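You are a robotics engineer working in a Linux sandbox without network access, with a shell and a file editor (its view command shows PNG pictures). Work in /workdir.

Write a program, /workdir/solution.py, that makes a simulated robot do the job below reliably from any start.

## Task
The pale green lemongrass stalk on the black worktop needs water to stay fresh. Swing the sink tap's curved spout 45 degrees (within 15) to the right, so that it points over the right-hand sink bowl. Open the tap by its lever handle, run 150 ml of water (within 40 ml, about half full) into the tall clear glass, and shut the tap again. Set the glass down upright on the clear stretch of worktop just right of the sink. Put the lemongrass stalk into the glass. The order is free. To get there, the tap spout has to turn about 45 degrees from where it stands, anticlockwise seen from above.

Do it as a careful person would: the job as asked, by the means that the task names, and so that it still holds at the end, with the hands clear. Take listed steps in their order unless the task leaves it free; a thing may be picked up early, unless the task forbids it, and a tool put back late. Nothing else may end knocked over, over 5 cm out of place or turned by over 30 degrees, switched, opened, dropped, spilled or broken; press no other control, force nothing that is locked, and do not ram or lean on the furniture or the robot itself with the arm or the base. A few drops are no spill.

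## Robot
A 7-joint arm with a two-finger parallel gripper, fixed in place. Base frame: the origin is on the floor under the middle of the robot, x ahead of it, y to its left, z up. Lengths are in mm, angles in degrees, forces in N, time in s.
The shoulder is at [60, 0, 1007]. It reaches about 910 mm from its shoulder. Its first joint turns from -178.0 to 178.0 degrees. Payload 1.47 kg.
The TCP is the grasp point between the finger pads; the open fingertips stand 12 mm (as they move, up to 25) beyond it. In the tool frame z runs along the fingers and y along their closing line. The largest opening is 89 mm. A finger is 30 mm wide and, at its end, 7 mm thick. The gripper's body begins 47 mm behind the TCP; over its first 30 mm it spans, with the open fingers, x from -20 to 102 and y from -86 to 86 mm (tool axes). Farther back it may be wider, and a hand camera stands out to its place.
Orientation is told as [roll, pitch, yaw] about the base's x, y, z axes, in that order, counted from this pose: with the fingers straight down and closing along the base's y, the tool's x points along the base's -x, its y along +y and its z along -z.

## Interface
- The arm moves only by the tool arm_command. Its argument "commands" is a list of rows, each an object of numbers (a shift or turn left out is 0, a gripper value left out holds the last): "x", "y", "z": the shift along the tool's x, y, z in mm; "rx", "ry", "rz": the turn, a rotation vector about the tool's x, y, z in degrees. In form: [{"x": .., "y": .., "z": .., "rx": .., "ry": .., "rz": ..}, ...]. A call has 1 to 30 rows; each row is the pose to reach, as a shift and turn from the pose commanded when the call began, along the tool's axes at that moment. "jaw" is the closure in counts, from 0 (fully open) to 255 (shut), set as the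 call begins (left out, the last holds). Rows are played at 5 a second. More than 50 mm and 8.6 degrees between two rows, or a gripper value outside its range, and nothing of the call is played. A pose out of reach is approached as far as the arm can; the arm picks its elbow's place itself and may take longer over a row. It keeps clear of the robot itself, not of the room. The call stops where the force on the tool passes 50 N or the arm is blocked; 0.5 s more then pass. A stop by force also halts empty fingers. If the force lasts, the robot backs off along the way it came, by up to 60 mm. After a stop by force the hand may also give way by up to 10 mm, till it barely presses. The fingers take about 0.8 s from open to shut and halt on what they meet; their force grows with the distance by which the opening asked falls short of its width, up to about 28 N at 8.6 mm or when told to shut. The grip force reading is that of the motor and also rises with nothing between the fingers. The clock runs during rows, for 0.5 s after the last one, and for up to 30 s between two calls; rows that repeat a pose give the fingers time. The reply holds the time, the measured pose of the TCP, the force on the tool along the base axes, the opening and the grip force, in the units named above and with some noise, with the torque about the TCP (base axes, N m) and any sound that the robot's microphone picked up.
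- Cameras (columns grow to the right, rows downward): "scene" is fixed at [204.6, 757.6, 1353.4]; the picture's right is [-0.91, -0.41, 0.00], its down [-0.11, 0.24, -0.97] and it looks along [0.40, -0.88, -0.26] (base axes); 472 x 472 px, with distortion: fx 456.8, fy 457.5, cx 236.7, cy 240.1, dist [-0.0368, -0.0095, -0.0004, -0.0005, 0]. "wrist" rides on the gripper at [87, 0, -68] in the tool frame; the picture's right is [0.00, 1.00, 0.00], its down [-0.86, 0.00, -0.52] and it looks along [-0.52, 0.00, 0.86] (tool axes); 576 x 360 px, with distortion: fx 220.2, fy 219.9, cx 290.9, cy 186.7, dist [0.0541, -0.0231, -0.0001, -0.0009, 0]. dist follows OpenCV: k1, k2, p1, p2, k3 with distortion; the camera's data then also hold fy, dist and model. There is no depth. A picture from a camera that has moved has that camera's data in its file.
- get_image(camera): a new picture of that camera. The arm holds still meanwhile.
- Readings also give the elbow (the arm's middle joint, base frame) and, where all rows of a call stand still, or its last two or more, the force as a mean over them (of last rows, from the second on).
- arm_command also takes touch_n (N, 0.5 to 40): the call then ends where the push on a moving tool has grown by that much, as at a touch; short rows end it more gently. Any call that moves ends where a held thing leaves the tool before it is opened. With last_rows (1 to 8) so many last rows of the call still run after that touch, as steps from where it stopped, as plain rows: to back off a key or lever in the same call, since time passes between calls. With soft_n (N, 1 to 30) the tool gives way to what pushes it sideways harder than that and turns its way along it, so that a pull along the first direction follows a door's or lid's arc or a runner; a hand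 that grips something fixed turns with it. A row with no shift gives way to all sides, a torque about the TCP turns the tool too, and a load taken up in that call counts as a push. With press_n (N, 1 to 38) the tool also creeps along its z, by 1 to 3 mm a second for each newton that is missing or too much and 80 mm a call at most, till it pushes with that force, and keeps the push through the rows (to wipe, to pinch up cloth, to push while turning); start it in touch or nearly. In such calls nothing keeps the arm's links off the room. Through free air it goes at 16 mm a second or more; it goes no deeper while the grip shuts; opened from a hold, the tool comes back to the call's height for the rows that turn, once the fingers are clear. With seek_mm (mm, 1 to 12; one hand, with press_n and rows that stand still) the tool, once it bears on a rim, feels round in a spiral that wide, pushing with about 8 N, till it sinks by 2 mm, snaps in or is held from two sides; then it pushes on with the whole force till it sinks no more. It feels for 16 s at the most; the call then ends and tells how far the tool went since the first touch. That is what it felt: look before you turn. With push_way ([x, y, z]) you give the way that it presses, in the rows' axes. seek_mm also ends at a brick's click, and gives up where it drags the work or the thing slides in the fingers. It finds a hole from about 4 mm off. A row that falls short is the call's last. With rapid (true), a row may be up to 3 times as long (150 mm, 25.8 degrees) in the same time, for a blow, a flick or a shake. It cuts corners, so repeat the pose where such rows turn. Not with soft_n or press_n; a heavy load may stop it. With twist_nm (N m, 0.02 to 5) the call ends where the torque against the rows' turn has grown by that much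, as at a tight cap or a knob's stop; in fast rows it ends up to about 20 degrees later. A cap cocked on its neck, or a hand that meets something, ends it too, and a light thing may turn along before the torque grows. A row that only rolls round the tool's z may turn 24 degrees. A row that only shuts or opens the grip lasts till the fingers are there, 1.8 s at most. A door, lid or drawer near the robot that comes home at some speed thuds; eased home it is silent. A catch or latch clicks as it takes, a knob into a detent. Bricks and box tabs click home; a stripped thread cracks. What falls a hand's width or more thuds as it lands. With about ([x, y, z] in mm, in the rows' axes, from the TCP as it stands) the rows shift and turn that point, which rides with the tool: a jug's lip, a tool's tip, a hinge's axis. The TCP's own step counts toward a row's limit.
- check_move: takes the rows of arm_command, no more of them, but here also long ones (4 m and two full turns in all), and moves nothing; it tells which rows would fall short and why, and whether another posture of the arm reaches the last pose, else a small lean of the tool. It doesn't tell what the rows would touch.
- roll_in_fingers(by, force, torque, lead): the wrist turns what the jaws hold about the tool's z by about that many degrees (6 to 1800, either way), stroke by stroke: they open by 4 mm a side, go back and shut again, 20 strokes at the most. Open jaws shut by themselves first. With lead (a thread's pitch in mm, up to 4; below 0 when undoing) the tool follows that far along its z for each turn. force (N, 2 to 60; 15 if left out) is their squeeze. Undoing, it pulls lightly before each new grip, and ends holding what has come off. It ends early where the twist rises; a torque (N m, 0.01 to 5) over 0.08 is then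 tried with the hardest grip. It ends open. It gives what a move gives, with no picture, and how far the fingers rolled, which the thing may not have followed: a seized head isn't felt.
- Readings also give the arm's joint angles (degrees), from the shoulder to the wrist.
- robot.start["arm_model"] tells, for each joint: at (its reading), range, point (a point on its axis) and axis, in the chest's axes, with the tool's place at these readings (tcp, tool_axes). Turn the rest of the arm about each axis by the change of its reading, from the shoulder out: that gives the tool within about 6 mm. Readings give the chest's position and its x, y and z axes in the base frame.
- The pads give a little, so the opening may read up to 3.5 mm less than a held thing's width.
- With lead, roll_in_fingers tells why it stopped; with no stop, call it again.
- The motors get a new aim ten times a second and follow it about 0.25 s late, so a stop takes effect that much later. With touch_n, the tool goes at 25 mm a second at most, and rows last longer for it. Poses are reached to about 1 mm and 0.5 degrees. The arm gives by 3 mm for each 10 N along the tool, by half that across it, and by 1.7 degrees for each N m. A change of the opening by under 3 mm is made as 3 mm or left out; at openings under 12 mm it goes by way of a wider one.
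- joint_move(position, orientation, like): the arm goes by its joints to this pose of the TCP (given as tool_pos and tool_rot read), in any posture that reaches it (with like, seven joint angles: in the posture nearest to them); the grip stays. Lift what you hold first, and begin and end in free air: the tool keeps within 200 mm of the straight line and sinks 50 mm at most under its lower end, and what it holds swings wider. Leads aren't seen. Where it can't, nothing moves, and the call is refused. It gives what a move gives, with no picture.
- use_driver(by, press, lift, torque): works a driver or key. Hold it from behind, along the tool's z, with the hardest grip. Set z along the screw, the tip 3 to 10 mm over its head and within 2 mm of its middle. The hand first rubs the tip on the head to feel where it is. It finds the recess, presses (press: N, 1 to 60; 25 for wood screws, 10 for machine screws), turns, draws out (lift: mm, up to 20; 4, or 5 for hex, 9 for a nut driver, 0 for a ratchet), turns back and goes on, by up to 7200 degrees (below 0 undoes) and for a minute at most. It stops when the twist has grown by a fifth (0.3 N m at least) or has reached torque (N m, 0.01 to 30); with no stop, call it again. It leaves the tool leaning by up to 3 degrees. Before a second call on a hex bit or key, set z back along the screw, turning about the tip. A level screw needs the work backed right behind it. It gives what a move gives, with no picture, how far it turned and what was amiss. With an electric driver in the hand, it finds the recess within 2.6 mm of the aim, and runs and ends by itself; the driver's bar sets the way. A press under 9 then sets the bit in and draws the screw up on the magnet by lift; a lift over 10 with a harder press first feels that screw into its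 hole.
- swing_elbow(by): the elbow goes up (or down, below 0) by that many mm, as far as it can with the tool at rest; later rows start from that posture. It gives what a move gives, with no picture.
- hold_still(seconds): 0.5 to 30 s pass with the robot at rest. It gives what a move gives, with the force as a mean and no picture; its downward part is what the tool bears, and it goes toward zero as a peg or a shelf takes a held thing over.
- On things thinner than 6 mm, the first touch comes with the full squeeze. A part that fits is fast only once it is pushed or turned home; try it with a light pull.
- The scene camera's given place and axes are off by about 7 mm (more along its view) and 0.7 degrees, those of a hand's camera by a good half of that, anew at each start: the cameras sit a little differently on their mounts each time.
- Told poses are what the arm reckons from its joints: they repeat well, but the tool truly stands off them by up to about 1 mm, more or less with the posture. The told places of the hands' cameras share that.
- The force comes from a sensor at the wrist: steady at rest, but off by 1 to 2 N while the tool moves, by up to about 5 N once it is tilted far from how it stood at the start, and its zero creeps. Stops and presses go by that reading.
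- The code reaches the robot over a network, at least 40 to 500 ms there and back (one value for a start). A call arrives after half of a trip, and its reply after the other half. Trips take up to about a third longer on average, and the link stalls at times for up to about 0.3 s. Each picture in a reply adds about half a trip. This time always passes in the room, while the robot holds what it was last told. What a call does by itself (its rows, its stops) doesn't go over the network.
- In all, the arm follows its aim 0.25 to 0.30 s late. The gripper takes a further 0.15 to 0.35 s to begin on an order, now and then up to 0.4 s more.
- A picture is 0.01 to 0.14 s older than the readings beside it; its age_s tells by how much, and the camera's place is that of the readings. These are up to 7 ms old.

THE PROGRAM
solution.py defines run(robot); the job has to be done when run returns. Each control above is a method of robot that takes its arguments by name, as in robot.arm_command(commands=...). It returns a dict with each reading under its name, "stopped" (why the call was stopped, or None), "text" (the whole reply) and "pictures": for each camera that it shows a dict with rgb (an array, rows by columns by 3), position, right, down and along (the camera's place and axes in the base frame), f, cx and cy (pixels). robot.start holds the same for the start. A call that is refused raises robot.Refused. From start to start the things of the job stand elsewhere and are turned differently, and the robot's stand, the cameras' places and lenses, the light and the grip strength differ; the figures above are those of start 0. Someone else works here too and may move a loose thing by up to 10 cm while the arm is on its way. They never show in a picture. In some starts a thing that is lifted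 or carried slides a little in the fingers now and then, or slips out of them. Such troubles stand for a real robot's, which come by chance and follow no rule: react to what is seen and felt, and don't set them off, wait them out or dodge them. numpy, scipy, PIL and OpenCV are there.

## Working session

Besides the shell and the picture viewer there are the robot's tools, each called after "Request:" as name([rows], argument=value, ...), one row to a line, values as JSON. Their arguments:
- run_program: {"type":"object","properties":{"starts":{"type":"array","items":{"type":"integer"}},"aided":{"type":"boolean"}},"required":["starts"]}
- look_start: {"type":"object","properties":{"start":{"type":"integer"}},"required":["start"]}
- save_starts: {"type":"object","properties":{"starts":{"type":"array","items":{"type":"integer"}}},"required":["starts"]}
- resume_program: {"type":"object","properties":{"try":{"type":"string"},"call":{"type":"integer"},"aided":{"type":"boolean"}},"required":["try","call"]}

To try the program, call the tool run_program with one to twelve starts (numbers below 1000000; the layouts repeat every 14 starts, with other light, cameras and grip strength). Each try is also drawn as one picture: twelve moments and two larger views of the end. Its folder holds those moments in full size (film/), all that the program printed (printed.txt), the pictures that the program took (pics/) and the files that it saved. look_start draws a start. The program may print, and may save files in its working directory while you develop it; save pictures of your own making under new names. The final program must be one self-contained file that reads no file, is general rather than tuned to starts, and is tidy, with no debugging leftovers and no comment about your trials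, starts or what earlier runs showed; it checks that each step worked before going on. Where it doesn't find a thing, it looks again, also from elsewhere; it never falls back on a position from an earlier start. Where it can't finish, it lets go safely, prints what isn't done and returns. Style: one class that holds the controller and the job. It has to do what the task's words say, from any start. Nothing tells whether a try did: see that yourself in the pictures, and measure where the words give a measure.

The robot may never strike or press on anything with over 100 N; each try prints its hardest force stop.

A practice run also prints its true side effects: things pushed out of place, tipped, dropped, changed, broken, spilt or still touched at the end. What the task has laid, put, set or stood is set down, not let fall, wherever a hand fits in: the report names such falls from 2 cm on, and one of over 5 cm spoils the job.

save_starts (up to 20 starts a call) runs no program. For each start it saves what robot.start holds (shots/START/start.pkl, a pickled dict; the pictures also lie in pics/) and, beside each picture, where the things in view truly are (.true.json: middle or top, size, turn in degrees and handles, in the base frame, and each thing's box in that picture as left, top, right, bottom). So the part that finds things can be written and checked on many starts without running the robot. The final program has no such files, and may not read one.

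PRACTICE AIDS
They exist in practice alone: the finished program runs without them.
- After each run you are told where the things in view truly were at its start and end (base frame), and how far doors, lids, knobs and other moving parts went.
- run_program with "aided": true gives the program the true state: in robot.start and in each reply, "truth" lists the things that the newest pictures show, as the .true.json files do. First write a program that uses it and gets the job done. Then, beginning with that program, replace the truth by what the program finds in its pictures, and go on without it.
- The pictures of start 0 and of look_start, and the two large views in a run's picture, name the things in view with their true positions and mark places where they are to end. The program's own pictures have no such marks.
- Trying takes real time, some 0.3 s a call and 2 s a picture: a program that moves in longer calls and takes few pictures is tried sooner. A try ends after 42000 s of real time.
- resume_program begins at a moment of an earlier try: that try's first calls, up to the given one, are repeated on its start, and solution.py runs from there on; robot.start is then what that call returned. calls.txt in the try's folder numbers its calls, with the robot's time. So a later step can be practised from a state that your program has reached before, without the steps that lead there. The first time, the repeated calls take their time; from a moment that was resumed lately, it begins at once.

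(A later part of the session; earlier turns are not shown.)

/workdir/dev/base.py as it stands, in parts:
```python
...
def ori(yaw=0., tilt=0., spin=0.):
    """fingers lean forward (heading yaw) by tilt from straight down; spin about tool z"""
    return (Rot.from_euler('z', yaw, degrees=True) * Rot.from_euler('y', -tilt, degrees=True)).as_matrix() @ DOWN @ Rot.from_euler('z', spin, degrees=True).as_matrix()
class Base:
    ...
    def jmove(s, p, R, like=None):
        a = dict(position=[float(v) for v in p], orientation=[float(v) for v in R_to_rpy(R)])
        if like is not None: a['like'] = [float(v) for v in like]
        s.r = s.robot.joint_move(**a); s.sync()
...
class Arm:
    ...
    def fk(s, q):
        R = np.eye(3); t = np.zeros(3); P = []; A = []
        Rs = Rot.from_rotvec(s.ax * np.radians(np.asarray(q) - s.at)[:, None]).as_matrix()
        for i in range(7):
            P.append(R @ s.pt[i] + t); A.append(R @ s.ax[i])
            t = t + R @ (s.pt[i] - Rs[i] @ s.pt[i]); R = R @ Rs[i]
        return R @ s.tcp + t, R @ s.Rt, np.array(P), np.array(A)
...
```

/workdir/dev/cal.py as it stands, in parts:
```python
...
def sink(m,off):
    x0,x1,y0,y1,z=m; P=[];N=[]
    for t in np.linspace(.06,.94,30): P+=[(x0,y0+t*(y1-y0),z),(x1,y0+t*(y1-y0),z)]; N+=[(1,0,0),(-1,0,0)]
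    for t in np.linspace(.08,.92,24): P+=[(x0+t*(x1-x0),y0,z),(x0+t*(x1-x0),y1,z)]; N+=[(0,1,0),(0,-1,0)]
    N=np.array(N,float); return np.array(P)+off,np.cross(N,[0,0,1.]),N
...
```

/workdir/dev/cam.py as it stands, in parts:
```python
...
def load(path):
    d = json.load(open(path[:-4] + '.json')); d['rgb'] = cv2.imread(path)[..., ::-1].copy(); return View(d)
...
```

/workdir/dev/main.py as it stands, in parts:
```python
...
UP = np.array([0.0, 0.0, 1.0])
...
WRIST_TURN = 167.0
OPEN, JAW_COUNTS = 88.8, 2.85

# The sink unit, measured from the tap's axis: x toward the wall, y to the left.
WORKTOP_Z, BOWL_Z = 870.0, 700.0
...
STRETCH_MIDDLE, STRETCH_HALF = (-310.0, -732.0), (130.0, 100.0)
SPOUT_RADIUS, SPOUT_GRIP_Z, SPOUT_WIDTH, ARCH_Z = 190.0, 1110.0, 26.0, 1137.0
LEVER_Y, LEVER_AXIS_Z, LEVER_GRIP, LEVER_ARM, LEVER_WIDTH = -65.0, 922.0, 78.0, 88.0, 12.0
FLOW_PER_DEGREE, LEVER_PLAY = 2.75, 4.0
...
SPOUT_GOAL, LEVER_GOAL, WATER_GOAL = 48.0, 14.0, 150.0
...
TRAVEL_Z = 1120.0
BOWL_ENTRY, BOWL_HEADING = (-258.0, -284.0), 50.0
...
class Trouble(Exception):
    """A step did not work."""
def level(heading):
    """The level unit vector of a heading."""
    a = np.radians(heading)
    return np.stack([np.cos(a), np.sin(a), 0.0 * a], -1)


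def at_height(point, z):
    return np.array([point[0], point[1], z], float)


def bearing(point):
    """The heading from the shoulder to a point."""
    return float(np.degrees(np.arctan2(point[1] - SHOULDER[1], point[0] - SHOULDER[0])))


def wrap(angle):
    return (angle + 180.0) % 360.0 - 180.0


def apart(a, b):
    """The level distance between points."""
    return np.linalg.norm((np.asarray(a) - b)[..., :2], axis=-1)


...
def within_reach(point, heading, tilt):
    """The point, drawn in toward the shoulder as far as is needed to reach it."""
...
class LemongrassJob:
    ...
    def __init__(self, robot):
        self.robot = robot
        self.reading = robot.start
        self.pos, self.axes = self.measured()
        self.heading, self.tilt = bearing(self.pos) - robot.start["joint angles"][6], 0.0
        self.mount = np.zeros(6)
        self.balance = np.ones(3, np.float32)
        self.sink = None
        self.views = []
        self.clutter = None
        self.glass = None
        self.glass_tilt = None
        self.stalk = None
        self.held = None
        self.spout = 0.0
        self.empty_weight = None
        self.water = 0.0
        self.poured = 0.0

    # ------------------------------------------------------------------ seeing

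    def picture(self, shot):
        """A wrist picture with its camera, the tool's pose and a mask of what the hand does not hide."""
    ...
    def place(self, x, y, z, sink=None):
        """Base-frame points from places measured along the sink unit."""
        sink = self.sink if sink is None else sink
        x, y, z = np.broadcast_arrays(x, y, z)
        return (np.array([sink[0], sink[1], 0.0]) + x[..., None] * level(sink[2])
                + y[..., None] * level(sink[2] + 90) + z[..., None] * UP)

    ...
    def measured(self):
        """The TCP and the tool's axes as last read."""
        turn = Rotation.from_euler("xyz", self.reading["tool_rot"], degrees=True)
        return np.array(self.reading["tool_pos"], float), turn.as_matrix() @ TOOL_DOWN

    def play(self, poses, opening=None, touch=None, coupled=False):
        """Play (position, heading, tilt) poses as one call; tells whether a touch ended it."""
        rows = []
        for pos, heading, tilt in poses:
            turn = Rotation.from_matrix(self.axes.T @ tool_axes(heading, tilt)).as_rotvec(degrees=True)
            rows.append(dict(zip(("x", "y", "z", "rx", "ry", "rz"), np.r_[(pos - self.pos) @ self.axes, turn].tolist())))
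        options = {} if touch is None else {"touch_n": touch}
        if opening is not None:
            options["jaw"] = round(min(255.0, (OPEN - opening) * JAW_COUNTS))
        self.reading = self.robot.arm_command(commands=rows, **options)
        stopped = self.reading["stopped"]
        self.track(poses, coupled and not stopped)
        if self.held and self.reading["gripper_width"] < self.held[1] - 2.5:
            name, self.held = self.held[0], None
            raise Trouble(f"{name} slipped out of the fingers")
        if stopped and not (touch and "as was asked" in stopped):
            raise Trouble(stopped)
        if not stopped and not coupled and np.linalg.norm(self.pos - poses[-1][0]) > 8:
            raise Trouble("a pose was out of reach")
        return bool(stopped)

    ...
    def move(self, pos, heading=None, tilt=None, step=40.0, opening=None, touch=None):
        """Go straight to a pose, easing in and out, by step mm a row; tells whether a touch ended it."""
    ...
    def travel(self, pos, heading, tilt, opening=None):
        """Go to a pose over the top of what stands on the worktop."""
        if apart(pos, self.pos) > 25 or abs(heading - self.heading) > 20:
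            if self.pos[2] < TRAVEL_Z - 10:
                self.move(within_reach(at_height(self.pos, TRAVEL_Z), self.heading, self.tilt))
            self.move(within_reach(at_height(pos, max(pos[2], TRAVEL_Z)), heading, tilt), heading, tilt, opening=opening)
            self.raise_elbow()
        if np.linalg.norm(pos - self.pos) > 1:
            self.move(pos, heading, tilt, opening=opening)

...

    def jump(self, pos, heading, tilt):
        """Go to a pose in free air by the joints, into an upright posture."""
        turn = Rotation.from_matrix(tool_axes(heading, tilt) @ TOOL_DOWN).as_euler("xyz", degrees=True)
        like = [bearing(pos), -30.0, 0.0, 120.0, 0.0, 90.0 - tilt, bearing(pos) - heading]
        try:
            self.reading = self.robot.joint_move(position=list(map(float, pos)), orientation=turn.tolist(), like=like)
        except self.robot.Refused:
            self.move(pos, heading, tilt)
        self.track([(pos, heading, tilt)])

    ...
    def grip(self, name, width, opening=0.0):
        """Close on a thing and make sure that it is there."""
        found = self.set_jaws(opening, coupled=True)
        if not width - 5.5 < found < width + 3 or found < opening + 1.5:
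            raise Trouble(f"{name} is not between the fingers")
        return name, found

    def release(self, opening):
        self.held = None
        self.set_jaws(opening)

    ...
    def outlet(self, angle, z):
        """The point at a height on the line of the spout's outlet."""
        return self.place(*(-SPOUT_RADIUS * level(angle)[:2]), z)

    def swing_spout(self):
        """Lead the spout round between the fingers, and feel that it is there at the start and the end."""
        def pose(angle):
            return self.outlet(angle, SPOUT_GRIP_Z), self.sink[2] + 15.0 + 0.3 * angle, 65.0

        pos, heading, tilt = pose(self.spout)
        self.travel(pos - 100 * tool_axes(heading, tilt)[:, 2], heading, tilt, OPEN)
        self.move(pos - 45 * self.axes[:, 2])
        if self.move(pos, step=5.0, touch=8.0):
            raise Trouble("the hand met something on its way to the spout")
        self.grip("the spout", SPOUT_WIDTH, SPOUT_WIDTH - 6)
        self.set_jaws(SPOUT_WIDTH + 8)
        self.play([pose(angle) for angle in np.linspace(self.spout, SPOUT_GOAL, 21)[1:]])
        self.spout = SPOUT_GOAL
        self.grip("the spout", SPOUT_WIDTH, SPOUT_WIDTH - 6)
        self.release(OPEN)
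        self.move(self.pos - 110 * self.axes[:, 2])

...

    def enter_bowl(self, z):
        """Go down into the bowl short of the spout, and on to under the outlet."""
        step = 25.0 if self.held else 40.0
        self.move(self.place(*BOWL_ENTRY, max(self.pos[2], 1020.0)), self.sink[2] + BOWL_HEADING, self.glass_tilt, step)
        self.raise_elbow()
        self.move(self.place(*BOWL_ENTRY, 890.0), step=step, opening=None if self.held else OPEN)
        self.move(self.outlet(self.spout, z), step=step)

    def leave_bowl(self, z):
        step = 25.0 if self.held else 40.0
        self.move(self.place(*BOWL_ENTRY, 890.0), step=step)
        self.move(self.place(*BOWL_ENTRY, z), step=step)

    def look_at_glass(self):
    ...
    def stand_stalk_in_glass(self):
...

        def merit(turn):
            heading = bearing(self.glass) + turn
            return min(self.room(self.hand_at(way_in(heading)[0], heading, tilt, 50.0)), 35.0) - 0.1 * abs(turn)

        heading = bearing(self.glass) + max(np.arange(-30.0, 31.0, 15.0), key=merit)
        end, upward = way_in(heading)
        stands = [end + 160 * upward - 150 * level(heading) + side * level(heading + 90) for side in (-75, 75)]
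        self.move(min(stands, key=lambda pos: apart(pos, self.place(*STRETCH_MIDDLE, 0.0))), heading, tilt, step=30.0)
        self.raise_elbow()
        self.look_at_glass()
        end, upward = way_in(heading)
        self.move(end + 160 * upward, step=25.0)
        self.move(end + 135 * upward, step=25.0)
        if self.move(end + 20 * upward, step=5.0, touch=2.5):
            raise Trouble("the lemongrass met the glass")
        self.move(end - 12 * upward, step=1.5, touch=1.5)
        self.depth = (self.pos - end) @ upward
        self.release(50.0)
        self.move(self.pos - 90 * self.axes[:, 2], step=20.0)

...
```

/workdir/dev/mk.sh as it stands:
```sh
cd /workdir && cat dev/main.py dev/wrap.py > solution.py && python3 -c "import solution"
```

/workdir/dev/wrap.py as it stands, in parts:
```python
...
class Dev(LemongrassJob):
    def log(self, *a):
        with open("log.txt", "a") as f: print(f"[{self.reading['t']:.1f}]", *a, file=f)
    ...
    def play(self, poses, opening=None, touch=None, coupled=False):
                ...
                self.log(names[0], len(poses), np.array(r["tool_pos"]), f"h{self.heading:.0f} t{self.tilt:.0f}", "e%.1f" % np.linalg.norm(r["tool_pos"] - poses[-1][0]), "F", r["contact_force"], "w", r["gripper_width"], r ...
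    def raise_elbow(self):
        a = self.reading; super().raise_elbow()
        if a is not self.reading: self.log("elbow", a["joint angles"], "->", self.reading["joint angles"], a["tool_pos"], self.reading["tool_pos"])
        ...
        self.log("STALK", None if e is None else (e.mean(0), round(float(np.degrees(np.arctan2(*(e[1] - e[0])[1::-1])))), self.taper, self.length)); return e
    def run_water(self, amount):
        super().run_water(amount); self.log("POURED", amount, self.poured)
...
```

```bash
cd /workdir && cat dev/t1.py; head -c 1500 runs/012_start0/calls.txt; echo; cut -c1-150 runs/006_start0/printed.txt | head -40; python3 - <<'E'
import pickle
s=pickle.load(open('/workdir/shots/4/start.pkl','rb')); print(s['arm_model'])
E
```

```text
exec(open('dev/base.py').read())
np.set_printoptions(precision=1,suppress=True,linewidth=150)
a=Arm(pickle.load(open('shots/0/start.pkl','rb')))
for G in ([500,-470],[450,-370],[450,-470],[550,-520],[550,-620]):
  for tilt in (76,60,50):
    h=np.degrees(np.arctan2(G[1],G[0]-60)); R=ori(h,tilt,180)
    for z in (1020,1180):
        q,P=a.best([G[0],G[1],z],R); print(G,tilt,z,q,None if q is None else (P[3],P[5]))
1 3.7 s joint_move
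2 3.8 s get_image
3 8.4 s arm_command
4 9.3 s swing_elbow
5 10.5 s arm_command
6 10.6 s get_image
7 12.9 s arm_command
8 14.0 s swing_elbow
9 14.1 s get_image
10 16.4 s arm_command
11 17.3 s swing_elbow
12 18.5 s arm_command
13 18.6 s get_image
14 24.8 s arm_command
15 26.1 s swing_elbow
16 27.3 s arm_command
17 28.7 s arm_command
18 31.4 s arm_command
19 34.0 s arm_command
20 35.8 s arm_command
21 40.4 s arm_command
22 42.7 s arm_command
23 44.9 s arm_command
24 46.5 s arm_command
25 50.0 s arm_command

J 3.3 [529.5, 252.5, 1139.6] [1.5, 0.0, -0.2] 88.7 0.1 [-11.4, -25.6, 33.1, 140.4, -33.8, -4.0, 47.6] []
at 5.0 [620.8, 260.7, 1110.4] [1.1, 0.0, -0.3] 88.7 0.0 [-64.0, -16.4, 79.8, 126.9, -34.1, -11.6, 48.4] []
cage 7.4 [620.4, 260.6, 1110.0] [1.4, 0.2, -0.5] 34.7 0.1 [-63.9, -16.5, 79.7, 127.0, -34.1, -11.7, 48.4] ['mean force: [1.3, 0.3, -0.31]']
sp5 8.4 [621.4, 244.8, 1110.3] [1.2, 0.3, -0.1] 34.7 0.2 [-61.4, -13.9, 75.7, 128.1, -36.0, -13.1, 46.5] []
sp10 9.4 [623.4, 228.1, 1110.1] [1.4, 0.4, -0.1] 34.7 0.0 [-57.7, -10.3, 70.2, 128.9, -39.1, -14.5, 44.5] []
sp15 10.4 [626.5, 212.3, 1110.2] [0.8, 0.6, -0.3] 34.7 0.1 [-51.6, -6.4, 61.9, 128.5, -44.6, -15.4, 44.9] []
sp20 11.4 [631.3, 195.6, 1110.4] [1.2, 0.5, -0.1] 34.7 0.8 [-46.2, -3.4, 53.4, 126.6, -55.5, -16.6, 51.1] []
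sp25 12.5 [637.7, 180.8, 1110.4] [0.9, 0.4, 0.4] 34.7 0.8 [-45.7, -0.4, 50.1, 123.4, -66.6, -17.7, 58.3] []
sp30 13.5 [645.6, 165.6, 1109.8] [1.3, 0.6, 0.1] 34.7 0.2 [-47.1, 3.2, 49.3, 119.8, -76.1, -18.9, 63.8] []
sp35 14.5 [654.7, 151.4, 1110.4] [1.6, 0.1, -0.1] 34.7 0.1 [-48.2, 7.6, 49.1, 114.5, -88.2, -19.6, 71.9] []
sp40 15.5 [664.8, 139.2, 1111.0] [1.2, 0.6, 0.3] 34.7 0.1 [-44.4, 11.7, 44.7, 107.4, -102.8, -20.9, 83.7] []
sp45 16.6 [675.4, 126.0, 1110.1] [1.3, 0.8, -0.3] 34.7 0.1 [-40.5, 14.9, 40.0, 102.3, -109.8, -23.2, 88.9] []
sp50 17.6 [687.7, 115.6, 1110.5] [0.8, 0.8, -0.2] 34.7 0.2 [-36.4, 18.5, 35.3, 96.3, -115.5, -26.1, 93.1] []
back 21.3 [609.1, 70.6, 1152.5] [1.3, 0.3, 0.1] 88.7 0.1 [-49.1, 0.9, 34.2, 109.3, -106.1, -40.9, 87.8] []
{'name': 'tap spout', 'centre': [758.0, 204.0, 1142.0], 'handles': [[683.0, 120.0, 1106.0]], 'moves': 'turns', 'axis': [0.0, 0.0, 1.0], 'pivot': [810.
J 24.5 [576.7, -452.6, 1085.6] [0.2, -0.2, 0.1] 88.7 0.0 [-40.4, 23.0, -1.1, 76.4, 0.3, 55.5, -0.3] []
W 26.7 [576.8, -452.6, 1085.5] [0.3, 0.0, 0.1] 88.7 0.2 [-40.4, 23.0, -1.0, 76.4, 0.3, 55.5, -0.2] ['mean force: [0.27, -0.16, 0.09]']
down 28.5 [577.5, -452.8, 979.2] [0.0, -0.2, -0.5] 88.7 0.1 [-39.9, 25.1, -1.5, 90.7, 0.6, 39.0, -0.4] []
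grip 31.1 [577.5, -452.9, 979.0] [0.0, -0.3, -0.2] 69.7 27.9 [-40.0, 25.2, -1.4, 90.7, 0.6, 39.0, -0.4] ['mean force: [-0.13, -0.23, -0.19]']
W 35.5 [577.4, -452.9, 1084.6] [0.0, -0.6, -2.5] 69.7 27.8 [-39.6, 23.2, -2.0, 76.3, 0.7, 55.4, -0.4] ['mean force: [-0.07, -0.38, -2.39]']
over 40.6 [552.3, -22.1, 1061.7] [0.3, -0.1, -2.3] 69.7 27.7 [-24.5, -9.3, 12.6, 117.0, 26.6, 60.4, -67.8] []
W 42.7 [552.4, -22.4, 1061.5] [0.4, 0.2, -2.4] 69.7 27.5 [-24.6, -9.2, 12.6, 116.9, 26.6, 60.4, -67.8] ['mean force: [0.53, -0.07, -2.51]']
in 44.7 [602.1, 28.9, 901.7] [0.3, -0.1, -2.2] 69.7 28.0 [-18.3, 9.1, 17.4, 124.0, 29.1, 32.9, -69.1] []
under 46.9 [682.9, 108.5, 851.5] [0.2, 0.0, -2.7] 69.7 26.9 [-10.4, 28.7, 19.2, 107.6, 15.6, 26.3, -52.8] []
STOP t: 51.1 | tool_pos: [682.4, 108.4, 809.3] | tool_rot: [0.0, 25.2, -135.1] | contact_force: [0.3, 0.0, -2.2] | ft_torque: [0.02, 0.02, 0.01] | gri
touch 51.1 [682.4, 108.4, 809.3] [0.3, 0.0, -2.2] 69.7 27.6 [-10.2, 33.6, 19.4, 108.1, 15.6, 21.1, -54.3] ["stopped in row 17: the force on the tool c
open 53.4 [682.5, 108.4, 809.3] [0.7, -0.3, -0.3] 88.7 0.1 [-10.2, 33.6, 19.4, 108.1, 15.6, 21.1, -54.3] ['mean force: [0.49, -0.12, -0.67]']
up 54.9 [682.8, 107.8, 858.7] [0.6, -0.4, -0.5] 88.7 0.1 [-10.6, 28.0, 19.3, 107.4, 15.3, 27.2, -52.3] []
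[{'name': 'tall glass', 'centre': [683.0, 109.0, 763.0], 'size': [72.0, 72.0, 125.0], 'yaw': 102.0, 'tilt': 0, 'foot_top_z': [700.0, 825.0]}]
in 56.8 [601.0, 27.2, 929.5] [0.3, -0.5, -0.6] 88.7 0.0 [-23.5, 6.4, 21.9, 122.7, 27.0, 36.8, -66.7] []
over 58.4 [550.7, -23.0, 1059.2] [1.0, -0.2, -0.6] 88.7 0.1 [-27.8, -9.6, 15.5, 117.6, 27.4, 60.2, -68.5] []
{'at': [45.3, -14.65, 0.25, 90.5, 0.06, 104.06, -134.45], 'range': [[-175.0, 175.0], [-116.0, 118.0], [-175.0, 175.0], [-3.0, 181.0], [-175.0, 175.0], [-95.0, 178.0], [-175.0, 175.0]], 'point': [[60.0, 0.0, 0.0], [60.0, 0.0, 0.0], [7.9, -52.7, 283.5], [43.5, -16.4, 296.8], [262.7, 207.3, 455.6], [262.7, 207.3, 455.6], [316.0, 261.6, 358.7]], 'axis': [[0.0, 0.0, 1.0], [-0.7108, 0.7034, 0.0], [-0.1778, -0.1797, 0.9675], [-0.7138, 0.7004, -0.0011], [0.6789, 0.6923, 0.2444], [-0.714, 0.7002, -0.0002], [0.0012, 0.0009, -1.0]], 'slides': [False, False, False, False, False, False, False], 'tcp': [316.2, 261.8, 208.9], 'tool_axes': [[-1.0, -0.0002, -0.0012], [-0.0002, 1.0, 0.001], [0.0012, 0.0009, -1.0]]}
```

```bash
cd /workdir && cat > dev/t2.py <<'E'
exec(open('dev/base.py').read())
np.set_printoptions(precision=0,suppress=True,linewidth=150)
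a=Arm(pickle.load(open('shots/0/start.pkl','rb')))
def follow(q,A,B,n=40,lam=1e-4):
    for s in np.linspace(0,1,n)[1:]:
        P=np.array(A)+s*(np.array(B)-A); R=ori(P[3],P[4],180)
        for k in range(3):
            t,Rq,Pt,Ax=a.fk(q); e=np.r_[(P[:3]-t)/1000,Rot.from_matrix(R@Rq.T).as_rotvec()]
            J=np.vstack([np.cross(Ax,t-Pt).T/1000,Ax.T]); q=q+np.degrees(J.T@np.linalg.solve(J@J.T+lam*np.eye(6),e))
    return q
if __name__=='__main__':
  L=[([480.8,-338.4,1200,-30,38],[-5,-16,-31,109,-5,47,-5]),([511,-537.6,1200,-40,38],[-24,25,-41,67,32,59,-26]),None,
  ([511,-537.6,1200,-40,38],[-33.4,22.3,-26.3,67.3,22.6,56.5,-21.6]),([342,-505,1200,-75,38],[-22,-7,-33,100,-20,50,28]),([540,238,1153,15,65],[-7,-24,27,139,-33,-2,44]),None,
  ([532,240,1152,15,65],[7,-22,14,136,-59,3,66]),([581,251,1129,15,65],[-6,-11,24,125,-80,1,86]),([620,263,1110,15,65],[-7,-1,27,116,-94,5,97]),([682,122,1110,29,65],[-54,27,70,91,-175,-18,147]),([594,74,1156,29,65],[-99,22,104,105,-156,-25,129]),None,
  ([529.5,252.5,1139.6,15,65],[-11.4,-25.6,33.1,140.4,-33.8,-4.0,47.6]),([620.8,260.7,1110.4,15,65],[-64.0,-16.4,79.8,126.9,-34.1,-11.6,48.4]),([645.6,165.6,1109.8,24,65],[-47.1,3.2,49.3,119.8,-76.1,-18.9,63.8]),([687.7,115.6,1110.5,30,65],[-36.4,18.5,35.3,96.3,-115.5,-26.1,93.1]),None,
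  ([577.4,-452.9,1084.6,-41,25],[-39.6,23.2,-2.0,76.3,0.7,55.4,-0.4]),([552.3,-22.1,1061.7,45,25],[-24.5,-9.3,12.6,117.0,26.6,60.4,-67.8]),([602.1,28.9,901.7,45,25],[-18.3,9.1,17.4,124.0,29.1,32.9,-69.1]),([682.4,108.4,809.3,45,25],[-10.2,33.6,19.4,108.1,15.6,21.1,-54.3])]
  for u,v in zip(L,L[1:]):
    if u and v: print(follow(np.array(u[1],float),u[0],v[0]),'true',np.array(v[1]))
E
python3 dev/t2.py
```

```text
[-24.  25. -41.  67.  31.  59. -25.] true [-24  25 -41  67  32  59 -26]
[-23.  -7. -32. 100. -20.  50.  27.] true [-22  -7 -33 100 -20  50  28]
[ -5. -23.  25. 138. -37.  -2.  47.] true [ -7 -24  27 139 -33  -2  44]
[-10. -11.  27. 125. -80.  -0.  86.] true [ -6 -11  24 125 -80   1  86]
[ -7.  -1.  27. 116. -95.   4.  97.] true [ -7  -1  27 116 -94   5  97]
[ -51.   24.   61.   92. -151.  -19.  124.] true [ -54   27   70   91 -175  -18  147]
[ -96.   26.  106.  104. -170.  -24.  142.] true [ -99   22  104  105 -156  -25  129]
[-64. -17.  80. 127. -35. -12.  49.] true [-64. -16.  80. 127. -34. -12.  48.]
[-59.   5.  62. 119. -79. -18.  65.] true [-47.   3.  49. 120. -76. -19.  64.]
[ -37.   19.   36.   96. -116.  -26.   93.] true [ -36.   18.   35.   96. -116.  -26.   93.]
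[-27.  -9.  15. 117.  27.  61. -68.] true [-24.  -9.  13. 117.  27.  60. -68.]
[-19.   9.  18. 124.  28.  33. -69.] true [-18.   9.  17. 124.  29.  33. -69.]
[ -6.  33.  15. 108.  20.  22. -58.] true [-10.  34.  19. 108.  16.  21. -54.]
```

```bash
cd /workdir && python3 - <<'E'
import re
s=open('dev/main.py').read()
def rep(a,b,n=1):
    global s
    assert s.count(a)>=1,a
    s=s.replace(a,b)
def sub(name,new):
    global s
    m=re.search(r'\n    (@staticmethod\n    )?def %s\(.*?(?=\n\n    (def |@|# ---)|\n\n\ndef )'%name,s,re.S); assert m,name
    s=s[:m.start()]+('\n'+new.strip('\n') if new else '')+s[m.end()+(0 if new else 1):]
rep('''        if not stopped and not coupled and np.linalg.norm(self.pos - poses[-1][0]) > 8:''','''        if "out of reach" in self.reading["text"] and np.linalg.norm(self.measured()[0] - poses[-1][0]) > 6:''')
sub('raise_elbow','')
s=s.replace('            self.raise_elbow()\n','').replace('        self.raise_elbow()\n','')
sub('travel','''
    def travel(self, pos, heading, tilt, opening):
        """Take the empty hand to a pose, over the top of what stands on the worktop."""
        if apart(pos, self.pos) > 25 or abs(heading - self.heading) > 20:
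            if self.pos[2] < TRAVEL_Z - 10:
                self.move(within_reach(at_height(self.pos, TRAVEL_Z), self.heading, self.tilt))
            self.jump(within_reach(at_height(pos, max(pos[2], TRAVEL_Z)), heading, tilt), heading, tilt)
        if np.linalg.norm(pos - self.pos) > 2 or abs(opening - self.reading["gripper_width"]) > 3:
            self.move(pos, heading, tilt, opening=opening)
''')
rep('''like = [bearing(pos), -30.0, 0.0, 120.0, 0.0, 90.0 - tilt, bearing(pos) - heading]''','''like = [bearing(pos), 0.0, 0.0, 110.0, 0.0, 70.0 - 1.3 * tilt, bearing(pos) - heading]''')
rep("self.sink[2] + 15.0 + 0.3 * angle, 65.0","self.sink[2] + 15.0 + 0.2 * angle, 85.0")
rep('self.grip("the spout", SPOUT_WIDTH, SPOUT_WIDTH - 6)','self.grip("the spout", SPOUT_WIDTH)')
sub('run_water','''
    def pull_lever(self, rest, *angles):
        """Command the hand round the lever's arc and count the water that has run; gives the lever's angle."""
        clock, toward = self.reading["t"], -level(self.heading)
        arc = [rest + LEVER_GRIP * (np.sin(a) * toward + (np.cos(a) - 1) * UP) for a in np.radians(angles)]
        self.play([(pos, self.heading, self.tilt) for pos in arc], coupled=True)
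        angle = np.degrees(np.arcsin((self.measured()[0] - rest) @ toward / LEVER_ARM))
        flow, spent = FLOW_PER_DEGREE * max(angle - LEVER_PLAY, 0.0), self.reading["t"] - clock
        self.poured += self.flow * (spent - SETTLED) + flow * SETTLED
        self.flow, self.lag = flow, spent - ROW * len(angles) - 0.5
        return angle

    def run_water(self, amount):
        """Pull the lever, wait for an amount of water by the flow at its angle, and push it shut."""
        heading, tilt = self.sink[2], 75.0
        rod = self.place(0.0, LEVER_Y, LEVER_AXIS_Z + LEVER_GRIP)
        before = rod - 240 * level(heading) + 30 * UP
        self.jump(before, heading, tilt)
        self.move(rod - 45 * level(heading), opening=40.0)
        if self.move(rod, step=5.0, touch=8.0):
            raise Trouble("the hand met something on its way to the lever")
        self.grip("the lever", LEVER_WIDTH)
        rest, goal, asked, angle = self.pos, self.poured + amount, LEVER_GOAL + 6.0, LEVER_GOAL
        try:
            angle = self.pull_lever(rest, asked / 2, asked)
            while angle < LEVER_GOAL - 3:
                if asked > LEVER_GOAL + 18:
                    raise Trouble("the lever does not open")
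                asked += min(LEVER_GOAL - angle, 6.0)
                angle = self.pull_lever(rest, asked, asked)
            while goal - self.poured > 4 * self.flow > 0:
                self.pull_lever(rest, *[asked] * 5)
            wait = round(((goal - self.poured) / max(self.flow, 10.0) - self.lag - 0.55) / ROW)
            angle = self.pull_lever(rest, *[asked] * max(wait, 0), asked / 2, 0.7 * (angle - asked))
        finally:
            for push in 0.7 * (LEVER_GOAL - asked) - np.arange(1.0, 6.0):
                if angle < 0.3:
                    break
                angle = self.pull_lever(rest, push)
            self.tap_open = angle > 1.5
            self.release(40.0)
            self.move(before)
        if self.tap_open:
            raise Trouble("the tap does not shut")
''')
sub('enter_bowl','''
    def enter_bowl(self, z):
        """Go down into the bowl short of the spout, and on to under the outlet."""
        entry, heading = self.place(*BOWL_ENTRY, max(self.pos[2], 1020.0)), self.sink[2] + BOWL_HEADING
        if self.held:
            self.move(entry, heading, step=25.0)
        else:
            self.jump(entry, heading, self.glass_tilt)
        self.move(at_height(entry, 890.0), step=25.0, opening=None if self.held else OPEN)
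        self.move(self.outlet(self.spout, z), step=25.0)
''')
sub('leave_bowl','''
    def leave_bowl(self, z):
        self.move(self.place(*BOWL_ENTRY, 890.0), step=25.0)
        self.move(self.place(*BOWL_ENTRY, z), step=25.0)
''')
rep("        self.poured = 0.0\n","        self.poured = 0.0\n        self.flow = 0.0\n        self.lag = 0.0\n        self.tap_open = False\n")
rep("OPEN, JAW_COUNTS = 88.8, 2.85\n","OPEN, JAW_COUNTS = 88.8, 2.85\nROW, SETTLED = 0.2, 0.36\n")
rep('''        self.move(min(stands, key=lambda pos: apart(pos, self.place(*STRETCH_MIDDLE, 0.0))), heading, tilt, step=30.0)
''','''        stand = min(stands, key=lambda pos: apart(pos, self.place(*STRETCH_MIDDLE, 0.0)))
        self.move(at_height(stand, 1100.0), bearing(stand), 10.0)
        self.move(stand, bearing(stand), tilt)
''')
rep("self.move(end + 160 * upward, step=25.0)","self.move(end + 160 * upward, heading, step=25.0)")
open('dev/main.py','w').write(s)
w=open('dev/wrap.py').read()
w=re.sub(r'    def raise_elbow\(self\):\n.*?\n.*?\n','''    def jump(self, pos, heading, tilt):
        super().jump(pos, heading, tilt); r = self.reading
        self.log("jump", np.array(r["tool_pos"]), f"h{self.heading:.0f} t{self.tilt:.0f}", "e%.1f" % np.linalg.norm(r["tool_pos"] - pos), "j", np.round(r["joint angles"]).astype(int))
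''',w)
w=w.replace('''    def run_water(self''','''    def pull_lever(self, rest, *a):
        an = super().pull_lever(rest, *a); self.log("LEVER asked %.1f got %.1f poured %.0f lag %.2f" % (a[-1], an, self.poured, self.lag), [t["now"] for t in self.reading.get("truth", []) if t["name"] == "tap lever"]); return an
    def run_water(self''')
open('dev/wrap.py','w').write(w)
E
sh dev/mk.sh; sed -n '/def travel/,/def set_jaws/p' dev/main.py
```

```text
    def travel(self, pos, heading, tilt, opening):
        """Take the empty hand to a pose, over the top of what stands on the worktop."""
        if apart(pos, self.pos) > 25 or abs(heading - self.heading) > 20:
            if self.pos[2] < TRAVEL_Z - 10:
                self.move(within_reach(at_height(self.pos, TRAVEL_Z), self.heading, self.tilt))
            self.jump(within_reach(at_height(pos, max(pos[2], TRAVEL_Z)), heading, tilt), heading, tilt)
        if np.linalg.norm(pos - self.pos) > 2 or abs(opening - self.reading["gripper_width"]) > 3:
            self.move(pos, heading, tilt, opening=opening)

    def jump(self, pos, heading, tilt):
        """Go to a pose in free air by the joints, into an upright posture."""
        turn = Rotation.from_matrix(tool_axes(heading, tilt) @ TOOL_DOWN).as_euler("xyz", degrees=True)
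        like = [bearing(pos), 0.0, 0.0, 110.0, 0.0, 70.0 - 1.3 * tilt, bearing(pos) - heading]
        try:
            self.reading = self.robot.joint_move(position=list(map(float, pos)), orientation=turn.tolist(), like=like)
        except self.robot.Refused:
            self.move(pos, heading, tilt)
        self.track([(pos, heading, tilt)])

    def set_jaws(self, opening, coupled=False):
```

Request:
run_program(starts=[0], aided=true)

```text
start 0: the program ran to its end; ended at 123 s after 60 calls; force stops 0; side effects: none; picture: runs/013_start0/film.png
truly, at the start (base frame, mm): tap spout middle [732.0, 262.0, 1142.0], turned to 0.0 degrees (shut 0.0, open 60.0); tall glass middle [577.0, -453.0, 933.0], turned 16.0 degrees; worktop beside the sink top [500.0, -470.0, 870.0], turned -90.0 degrees; lemongrass stalk middle [335.0, -392.0, 877.0], turned 79.0 degrees
truly, at the end (base frame, mm): tap spout middle [757.0, 205.0, 1142.0], turned to 47.5 degrees (shut 0.0, open 60.0); tall glass middle [684.0, 123.0, 763.0], turned 107.0 degrees; worktop beside the sink top [500.0, -470.0, 870.0], turned -90.0 degrees; lemongrass stalk middle [335.0, -392.0, 877.0], turned 79.0 degrees; tap lever middle [810.0, 202.0, 942.0], turned to 0.0 degrees (shut 0.0, open 40.0); sink sponge middle [620.0, -70.0, 716.0]; dish brush middle [470.0, -20.0, 720.0], turned -90.0 degrees
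truly, parts that move: tap spout turns from 0 (shut) to 60 (open) degrees: 0 at the start, -0.4 to 47.5 on the way, 47.5 at the end; soap dispenser pump slides from 0 (shut) to 13 (open) mm: -0 at the start, -0 to -0 on the way, -0 at the end; tap lever turns from 0 (shut) to 40 (open) degrees: 0 at the start, 0 to 14.6 on the way, 0 at the end
FAILED Trouble("the fingers met the glass's rim")
sink [810.1 262.8  -0. ] water 0 poured 153 empty 2.37875 depth None t 122.8
```

```bash
cd /workdir && sed -n '8,200p' runs/013_start0/log.txt | cut -c1-230 | grep -v "TRUE [rpusd][eiton]" | head -75
```

```text
[8.4] jump [ 511.9 -537.8 1200.1] h-40 t38 e0.3 j [-59  21   9  67   5  55 -13]
[10.2] jump [ 341.3 -508.4 1199.6] h-75 t38 e0.7 j [-78  -6  19 100 -11  49  21]
[10.2] GLASS [ 577.2 -453.1  870. ] 0.97
[10.2] STALK (array([ 334.6, -392.3,  876.5]), 80, np.float64(3.75), 223)
[18.0] jump:516 22 [ 524.5  238.1 1120.5] h15 t85 e1.3 F [1.7, 0.3, 0.2] w 88.7 0.1 j [  39  -22   -8  140 -144   29  146] 
[18.0] jump [ 524.5  238.1 1120.5] h15 t85 e1.3 j [  39  -22   -8  140 -144   29  146]
[19.2] swing_spout:670 3 [ 523.4  235.9 1118.4] h15 t85 e1.3 F [1.8, -0.1, 0.4] w 88.7 0.2 j [  39  -22   -9  141 -145   29  146] 
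[20.7] swing_spout:671 4 [ 577.7  251.7 1113.8] h15 t85 e1.0 F [1.6, 0.1, 0.6] w 88.7 0.1 j [  40  -11  -12  130 -150   29  152] 
[23.1] swing_spout:672 9 [ 619.9  262.9 1109.8] h15 t85 e0.3 F [2.0, 0.2, 0.3] w 88.7 0.1 j [  40   -2  -13  122 -153   27  156] 
[25.5] grip:526 4 [ 619.8  263.3 1109.8] h15 t85 e0.4 F [2.0, 0.1, 0.4] w 22.4 27.9 j [  40   -2  -13  122 -152   27  156] 
[27.6] swing_spout:675 4 [ 619.3  262.9 1110.3] h15 t85 e0.8 F [1.8, 0.3, 0.1] w 34.0 0.1 j [  40   -2  -13  122 -152   27  156] 
[34.0] swing_spout:676 20 [ 682.8  122.  1110.1] h25 t85 e0.4 F [1.5, 0.9, 0.5] w 34.3 0.3 j [ 108  -67  -84  115 -154   19   89] 
[36.1] grip:526 4 [ 682.9  122.1 1110. ] h25 t85 e0.2 F [2.2, 1.2, 0.3] w 22.4 28.3 j [ 108  -67  -84  115 -154   19   89] 
[38.3] release:533 4 [ 683.1  121.7 1110. ] h25 t85 e0.4 F [1.6, 0.2, 0.1] w 88.7 0.1 j [ 108  -67  -84  115 -154   19   89] 
[40.1] swing_spout:680 5 [ 583.1   76.2 1119. ] h25 t85 e0.7 F [1.7, 0.0, 0.1] w 88.7 0.1 j [  84  -67  -74  134 -151   16   90] 
[43.9] jump [ 576.9 -453.6 1120. ] h-41 t30 e0.6 j [-40  20  -1  78   1  52   0]
[45.3] take_glass_from_worktop:780 4 [ 577.6 -452.6 1044.6] h-41 t30 e0.7 F [0.3, 0.2, -0.3] w 88.7 0.0 j [-40  20  -2  90   1  40   0] 
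[45.3]    TRUE tap spout 47.5
[45.3]    TRUE plug [804.0, -200.0, 886.0] -90.0 0
[45.3] GLASS [ 576.7 -452.1  870. ] 0.99
[46.7] grip_glass:755 3 [ 576.6 -452.1 1020.7] h-41 t30 e0.7 F [0.5, -0.1, -0.4] w 88.7 0.1 j [-40  21  -2  93   1  36   0] 
[49.8] grip_glass:756 12 [ 576.8 -452.2  974.3] h-41 t30 e0.7 F [0.2, 0.0, -0.1] w 88.7 0.1 j [-40  23  -2  98   1  30  -1] 
[51.8] grip:526 4 [ 576.9 -452.1  974.1] h-41 t30 e0.2 F [-0.7, -0.4, 0.2] w 69.4 27.0 j [-39  23  -2  98   1  29   0] 
[53.4] put_glass_under_spout:787 5 [ 576.3 -451.8 1020.3] h-41 t30 e0.7 F [0.4, -0.3, -2.2] w 69.4 27.1 j [-39  20  -2  93   1  36   0] 
[58.2] enter_bowl:735 21 [ 552.4  -21.  1020.3] h50 t30 e0.5 F [0.5, 0.2, -2.2] w 69.4 27.1 j [-28  -8  15 123  35  55 -81] 
[60.5] enter_bowl:738 8 [551.7 -21.2 889.6] h50 t30 e0.5 F [0.4, -0.3, -2.5] w 69.4 27.2 j [-25   3  15 133  44  37 -94] 
[63.1] enter_bowl:739 10 [682.9 121.9 845.8] h50 t30 e0.8 F [0.8, -0.2, -2.4] w 69.4 27.4 j [-10  30  20 108  27  24 -68] 
[74.5] WEIGH 2.38
[75.8] stand_glass:764 3 [683.2 121.3 830.1] h50 t30 e0.5 F [0.7, 0.0, -2.4] w 69.4 27.0 j [-11  32  21 108  27  22 -69] 
[79.6] stand_glass:765 21 [683.3 122.1 804.1] h50 t30 e14.1 F [0.6, 0.2, -2.3] w 69.4 27.1 j [-11  35  22 108  28  19 -70] ["stopped in row 16: the force on the tool changed by as much as was asked; the commanded pose now lies on 
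[81.6] release:533 4 [683.3 120.4 804.2] h50 t30 e1.7 F [0.4, -2.4, -0.9] w 88.7 0.1 j [-11  35  22 108  28  19 -70] 
[83.6] stand_glass:768 6 [682.9 123.8 875. ] h50 t30 e2.2 F [0.7, -0.3, -0.5] w 88.7 0.0 j [-11  27  20 108  26  27 -65] 
[83.6]    TRUE tall glass [684.0, 123.0, 763.0] 107.0 0
[83.6]    TRUE tap lever 0.0
[83.6] GLASS [683.9 123.1 700. ] 0.86
[86.4] leave_bowl:742 10 [551.5 -22.  890.4] h50 t30 e1.1 F [0.6, 0.0, -0.5] w 88.7 0.1 j [-31   3  21 133  44  37 -94] 
[88.6] leave_bowl:743 8 [ 552.   -21.4 1040.4] h50 t30 e0.5 F [0.8, 0.1, -0.4] w 88.7 0.1 j [-31  -9  18 120  35  58 -80] 
[91.9] jump [ 569.9  198.1 1029.3] h-0 t75 e0.7 j [ 14  12  29 139  53 -59 -29]
[93.9] run_water:699 7 [ 765.4  197.8 1000.8] h-0 t75 e0.9 F [1.8, 0.1, 0.5] w 40.1 0.1 j [ 15  40  18  98  45 -46 -40] 
[96.3] run_water:700 9 [ 809.8  197.8 1000. ] h-0 t75 e0.2 F [1.5, 0.3, 0.1] w 40.1 0.1 j [ 17  46  14  85  48 -40 -44] 
[98.4] grip:526 4 [ 809.8  197.7 1000.1] h-0 t75 e0.1 F [0.7, -1.9, 0.2] w 11.9 28.0 j [ 17  46  15  85  48 -40 -43] 
[99.4] pull_lever:686 2 [787.2 197.7 997.3] h-0 t75 e4.5 F [10.4, -0.3, 0.3] w 12.2 27.6 j [ 15  43  17  93  43 -44 -38] 
[99.4] LEVER asked 20.0 got 14.9 poured 11 lag 0.10 [14.6]
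[101.0] pull_lever:686 5 [787.1 197.7 997.2] h-0 t75 e4.4 F [10.0, -0.1, -0.1] w 12.2 28.0 j [ 15  43  17  93  43 -44 -38] 
[101.0] LEVER asked 20.0 got 14.9 poured 59 lag 0.10 [14.6]
[104.5] pull_lever:686 14 [ 810.1  197.6 1000.2] h-0 t75 e4.6 F [-12.4, -5.0, 0.7] w 11.9 27.7 j [ 16  47  16  84  48 -40 -45] 
[104.5] LEVER asked -3.6 got -0.2 poured 153 lag 0.20 [-0.0]
[107.1] release:533 4 [ 810.1  197.5 1000.5] h-0 t75 e4.6 F [1.6, 0.5, 0.1] w 40.8 0.2 j [ 14  46  17  85  47 -40 -42] ["out of reach, approached as far as the arm can: row 1 (row 1: the arm can't take that pose from this posture;
[109.5] run_water:722 9 [ 574.5  198.1 1029.6] h-0 t75 e4.5 F [1.6, -0.1, 0.3] w 40.8 0.1 j [ 16  12  27 138  53 -58 -29] 
[109.5] POURED 150.0 153.25888539092747
[112.5] jump [ 551.8  -21.  1029.6] h50 t30 e0.1 j [ 13  -9 -24 122  28  54 -76]
[114.8] enter_bowl:738 8 [551.9 -21.  889.8] h50 t30 e0.2 F [0.6, -0.3, 0.4] w 88.7 0.1 j [ 14   4 -24 132  47  39 -96] 
[117.4] enter_bowl:739 10 [682.7 122.2 874.9] h50 t30 e0.6 F [0.6, 0.0, 0.2] w 88.7 0.1 j [ 24  27 -20 105  52  37 -81] 
[117.4] GLASS [682.9 122.1 700. ] 0.68
[118.9] grip_glass:755 3 [682.8 120.9 850.5] h50 t30 e1.3 F [-0.1, -0.1, 0.2] w 88.7 0.0 j [ 23  29 -18 105  54  35 -84] 
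[121.2] grip_glass:756 12 [683.  120.4 824.5] h50 t30 e19.6 F [0.6, -2.1, -0.6] w 88.7 0.1 j [ 23  32 -17 105  58  33 -88] ["stopped in row 9: the force on the tool changed by as much as was asked; the commanded pose now lies on t
[122.8] grip_glass:757 4 [683.1 124.2 875.7] h50 t30 e2.2 F [0.2, -0.1, -0.3] w 88.7 0.0 j [ 25  27 -20 105  52  37 -81] 
[122.8] Traceback (most recent call last):
  File "solution.py", line 943, in run
    try: job.run()
         ~~~~~~~^^
  File "solution.py", line 890, in run
    self.fill_glass()
    ~~~~~~~~~~~~~~~^^
  File "solution.py", line 802, in fill_glass
    self.grip_glass()
    ~~~~~~~~~~~~~~~^^
  File "solution.py", line 758, in grip_glass
    raise Trouble("the fingers met the glass's rim")
<run_path>.Trouble: the fingers met the glass's rim
```

```bash
cd /workdir && grep "out of reach" runs/013_start0/log.txt | cut -c100-; sed -n 1,12p runs/013_start0/calls.txt; cat > solution.py <<'E'
exec(open('/workdir/dev/base.py').read()) if False else None
E
cat dev/base.py > solution.py; cat >> solution.py <<'E'
def run(robot):
    b = Base(robot)
    def J(p, h, t, like=None):
        be = np.degrees(np.arctan2(p[1], p[0] - 60))
        try:
            b.jmove(p, ori(h, t, 180), like or [be, 0, 0, 110, 0, 70 - 1.3 * t, be - h]); print('ok', p, h, t, b.r['t'], b.r['joint angles'])
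        except robot.Refused as e: print('refused', p, h, t, e)
    J([523, 237, 1120], 15, 85)
    J([500, 100, 1150], 10, 60)
    J([523, 237, 1120], 15, 85)
    J([523, 237, 1150], 15, 75)
    J([523, 237, 1150], 15, 65)
    J([523, 237, 1150], 25, 85)
E
```

```text
17  85  47 -40 -42] ["out of reach, approached as far as the arm can: row 1 (row 1: the arm can't take that pose from this posture; short by 0.0 mm and 3.0 degrees)"]
1 3.6 s joint_move
2 3.7 s get_image
3 6.7 s joint_move
4 6.8 s get_image
5 8.4 s joint_move
6 8.5 s get_image
7 10.2 s joint_move
8 10.2 s get_image
9 18.0 s arm_command
10 19.2 s arm_command
11 20.7 s arm_command
12 23.1 s arm_command
```

Request:
resume_program(try="runs/013_start0", call=8)

```text
start 0: the program ran to its end; ended at 20 s after 6 calls; force stops 0; side effects: none; picture: runs/014_start0/film.png
truly, at the start (base frame, mm): tap spout middle [732.0, 262.0, 1142.0], turned to 0.0 degrees (shut 0.0, open 60.0); tall glass middle [577.0, -453.0, 933.0], turned 16.0 degrees; worktop beside the sink top [500.0, -470.0, 870.0], turned -90.0 degrees; lemongrass stalk middle [335.0, -392.0, 877.0], turned 79.0 degrees
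truly, at the end (base frame, mm): tap spout middle [732.0, 262.0, 1142.0], turned to 0.0 degrees (shut 0.0, open 60.0); tall glass middle [577.0, -453.0, 933.0], turned 16.0 degrees; worktop beside the sink top [500.0, -470.0, 870.0], turned -90.0 degrees; lemongrass stalk middle [335.0, -392.0, 877.0], turned 79.0 degrees; tap lever middle [810.0, 202.0, 942.0], turned to 0.0 degrees (shut 0.0, open 40.0); hanging cloth middle [910.0, 307.0, 1137.0], its own corners [[909.0, 348.0, 974.0], [909.0, 272.0, 970.0], [914.0, 267.0, 1036.0], [916.0, 344.0, 1030.0]], 6% lying open
truly, parts that move: tap spout turns from 0 (shut) to 60 (open) degrees: 0 at the start, 0 to 0 on the way, 0 at the end; soap dispenser pump slides from 0 (shut) to 13 (open) mm: -0 at the start, -0 to -0 on the way, -0 at the end; tap lever turns from 0 (shut) to 40 (open) degrees: 0 at the start, 0 to 0 on the way, 0 at the end
refused [523, 237, 1120] 15 85 it found no way there; nothing moved
ok [500, 100, 1150] 10 60 13.2 [21.3, -39.8, -10.9, 150.3, -35.2, 10.4, 30.0]
refused [523, 237, 1120] 15 85 it found no way there; nothing moved
ok [523, 237, 1150] 15 75 15.6 [-4.7, -21.7, 42.8, 145.2, 41.6, -24.1, -18.6]
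ok [523, 237, 1150] 15 65 17.9 [-3.8, -27.1, 25.3, 142.1, -30.6, -2.5, 42.1]
ok [523, 237, 1150] 25 85 19.6 [-51.7, -35.2, 59.9, 149.6, -28.3, -50.5, 49.2]
```

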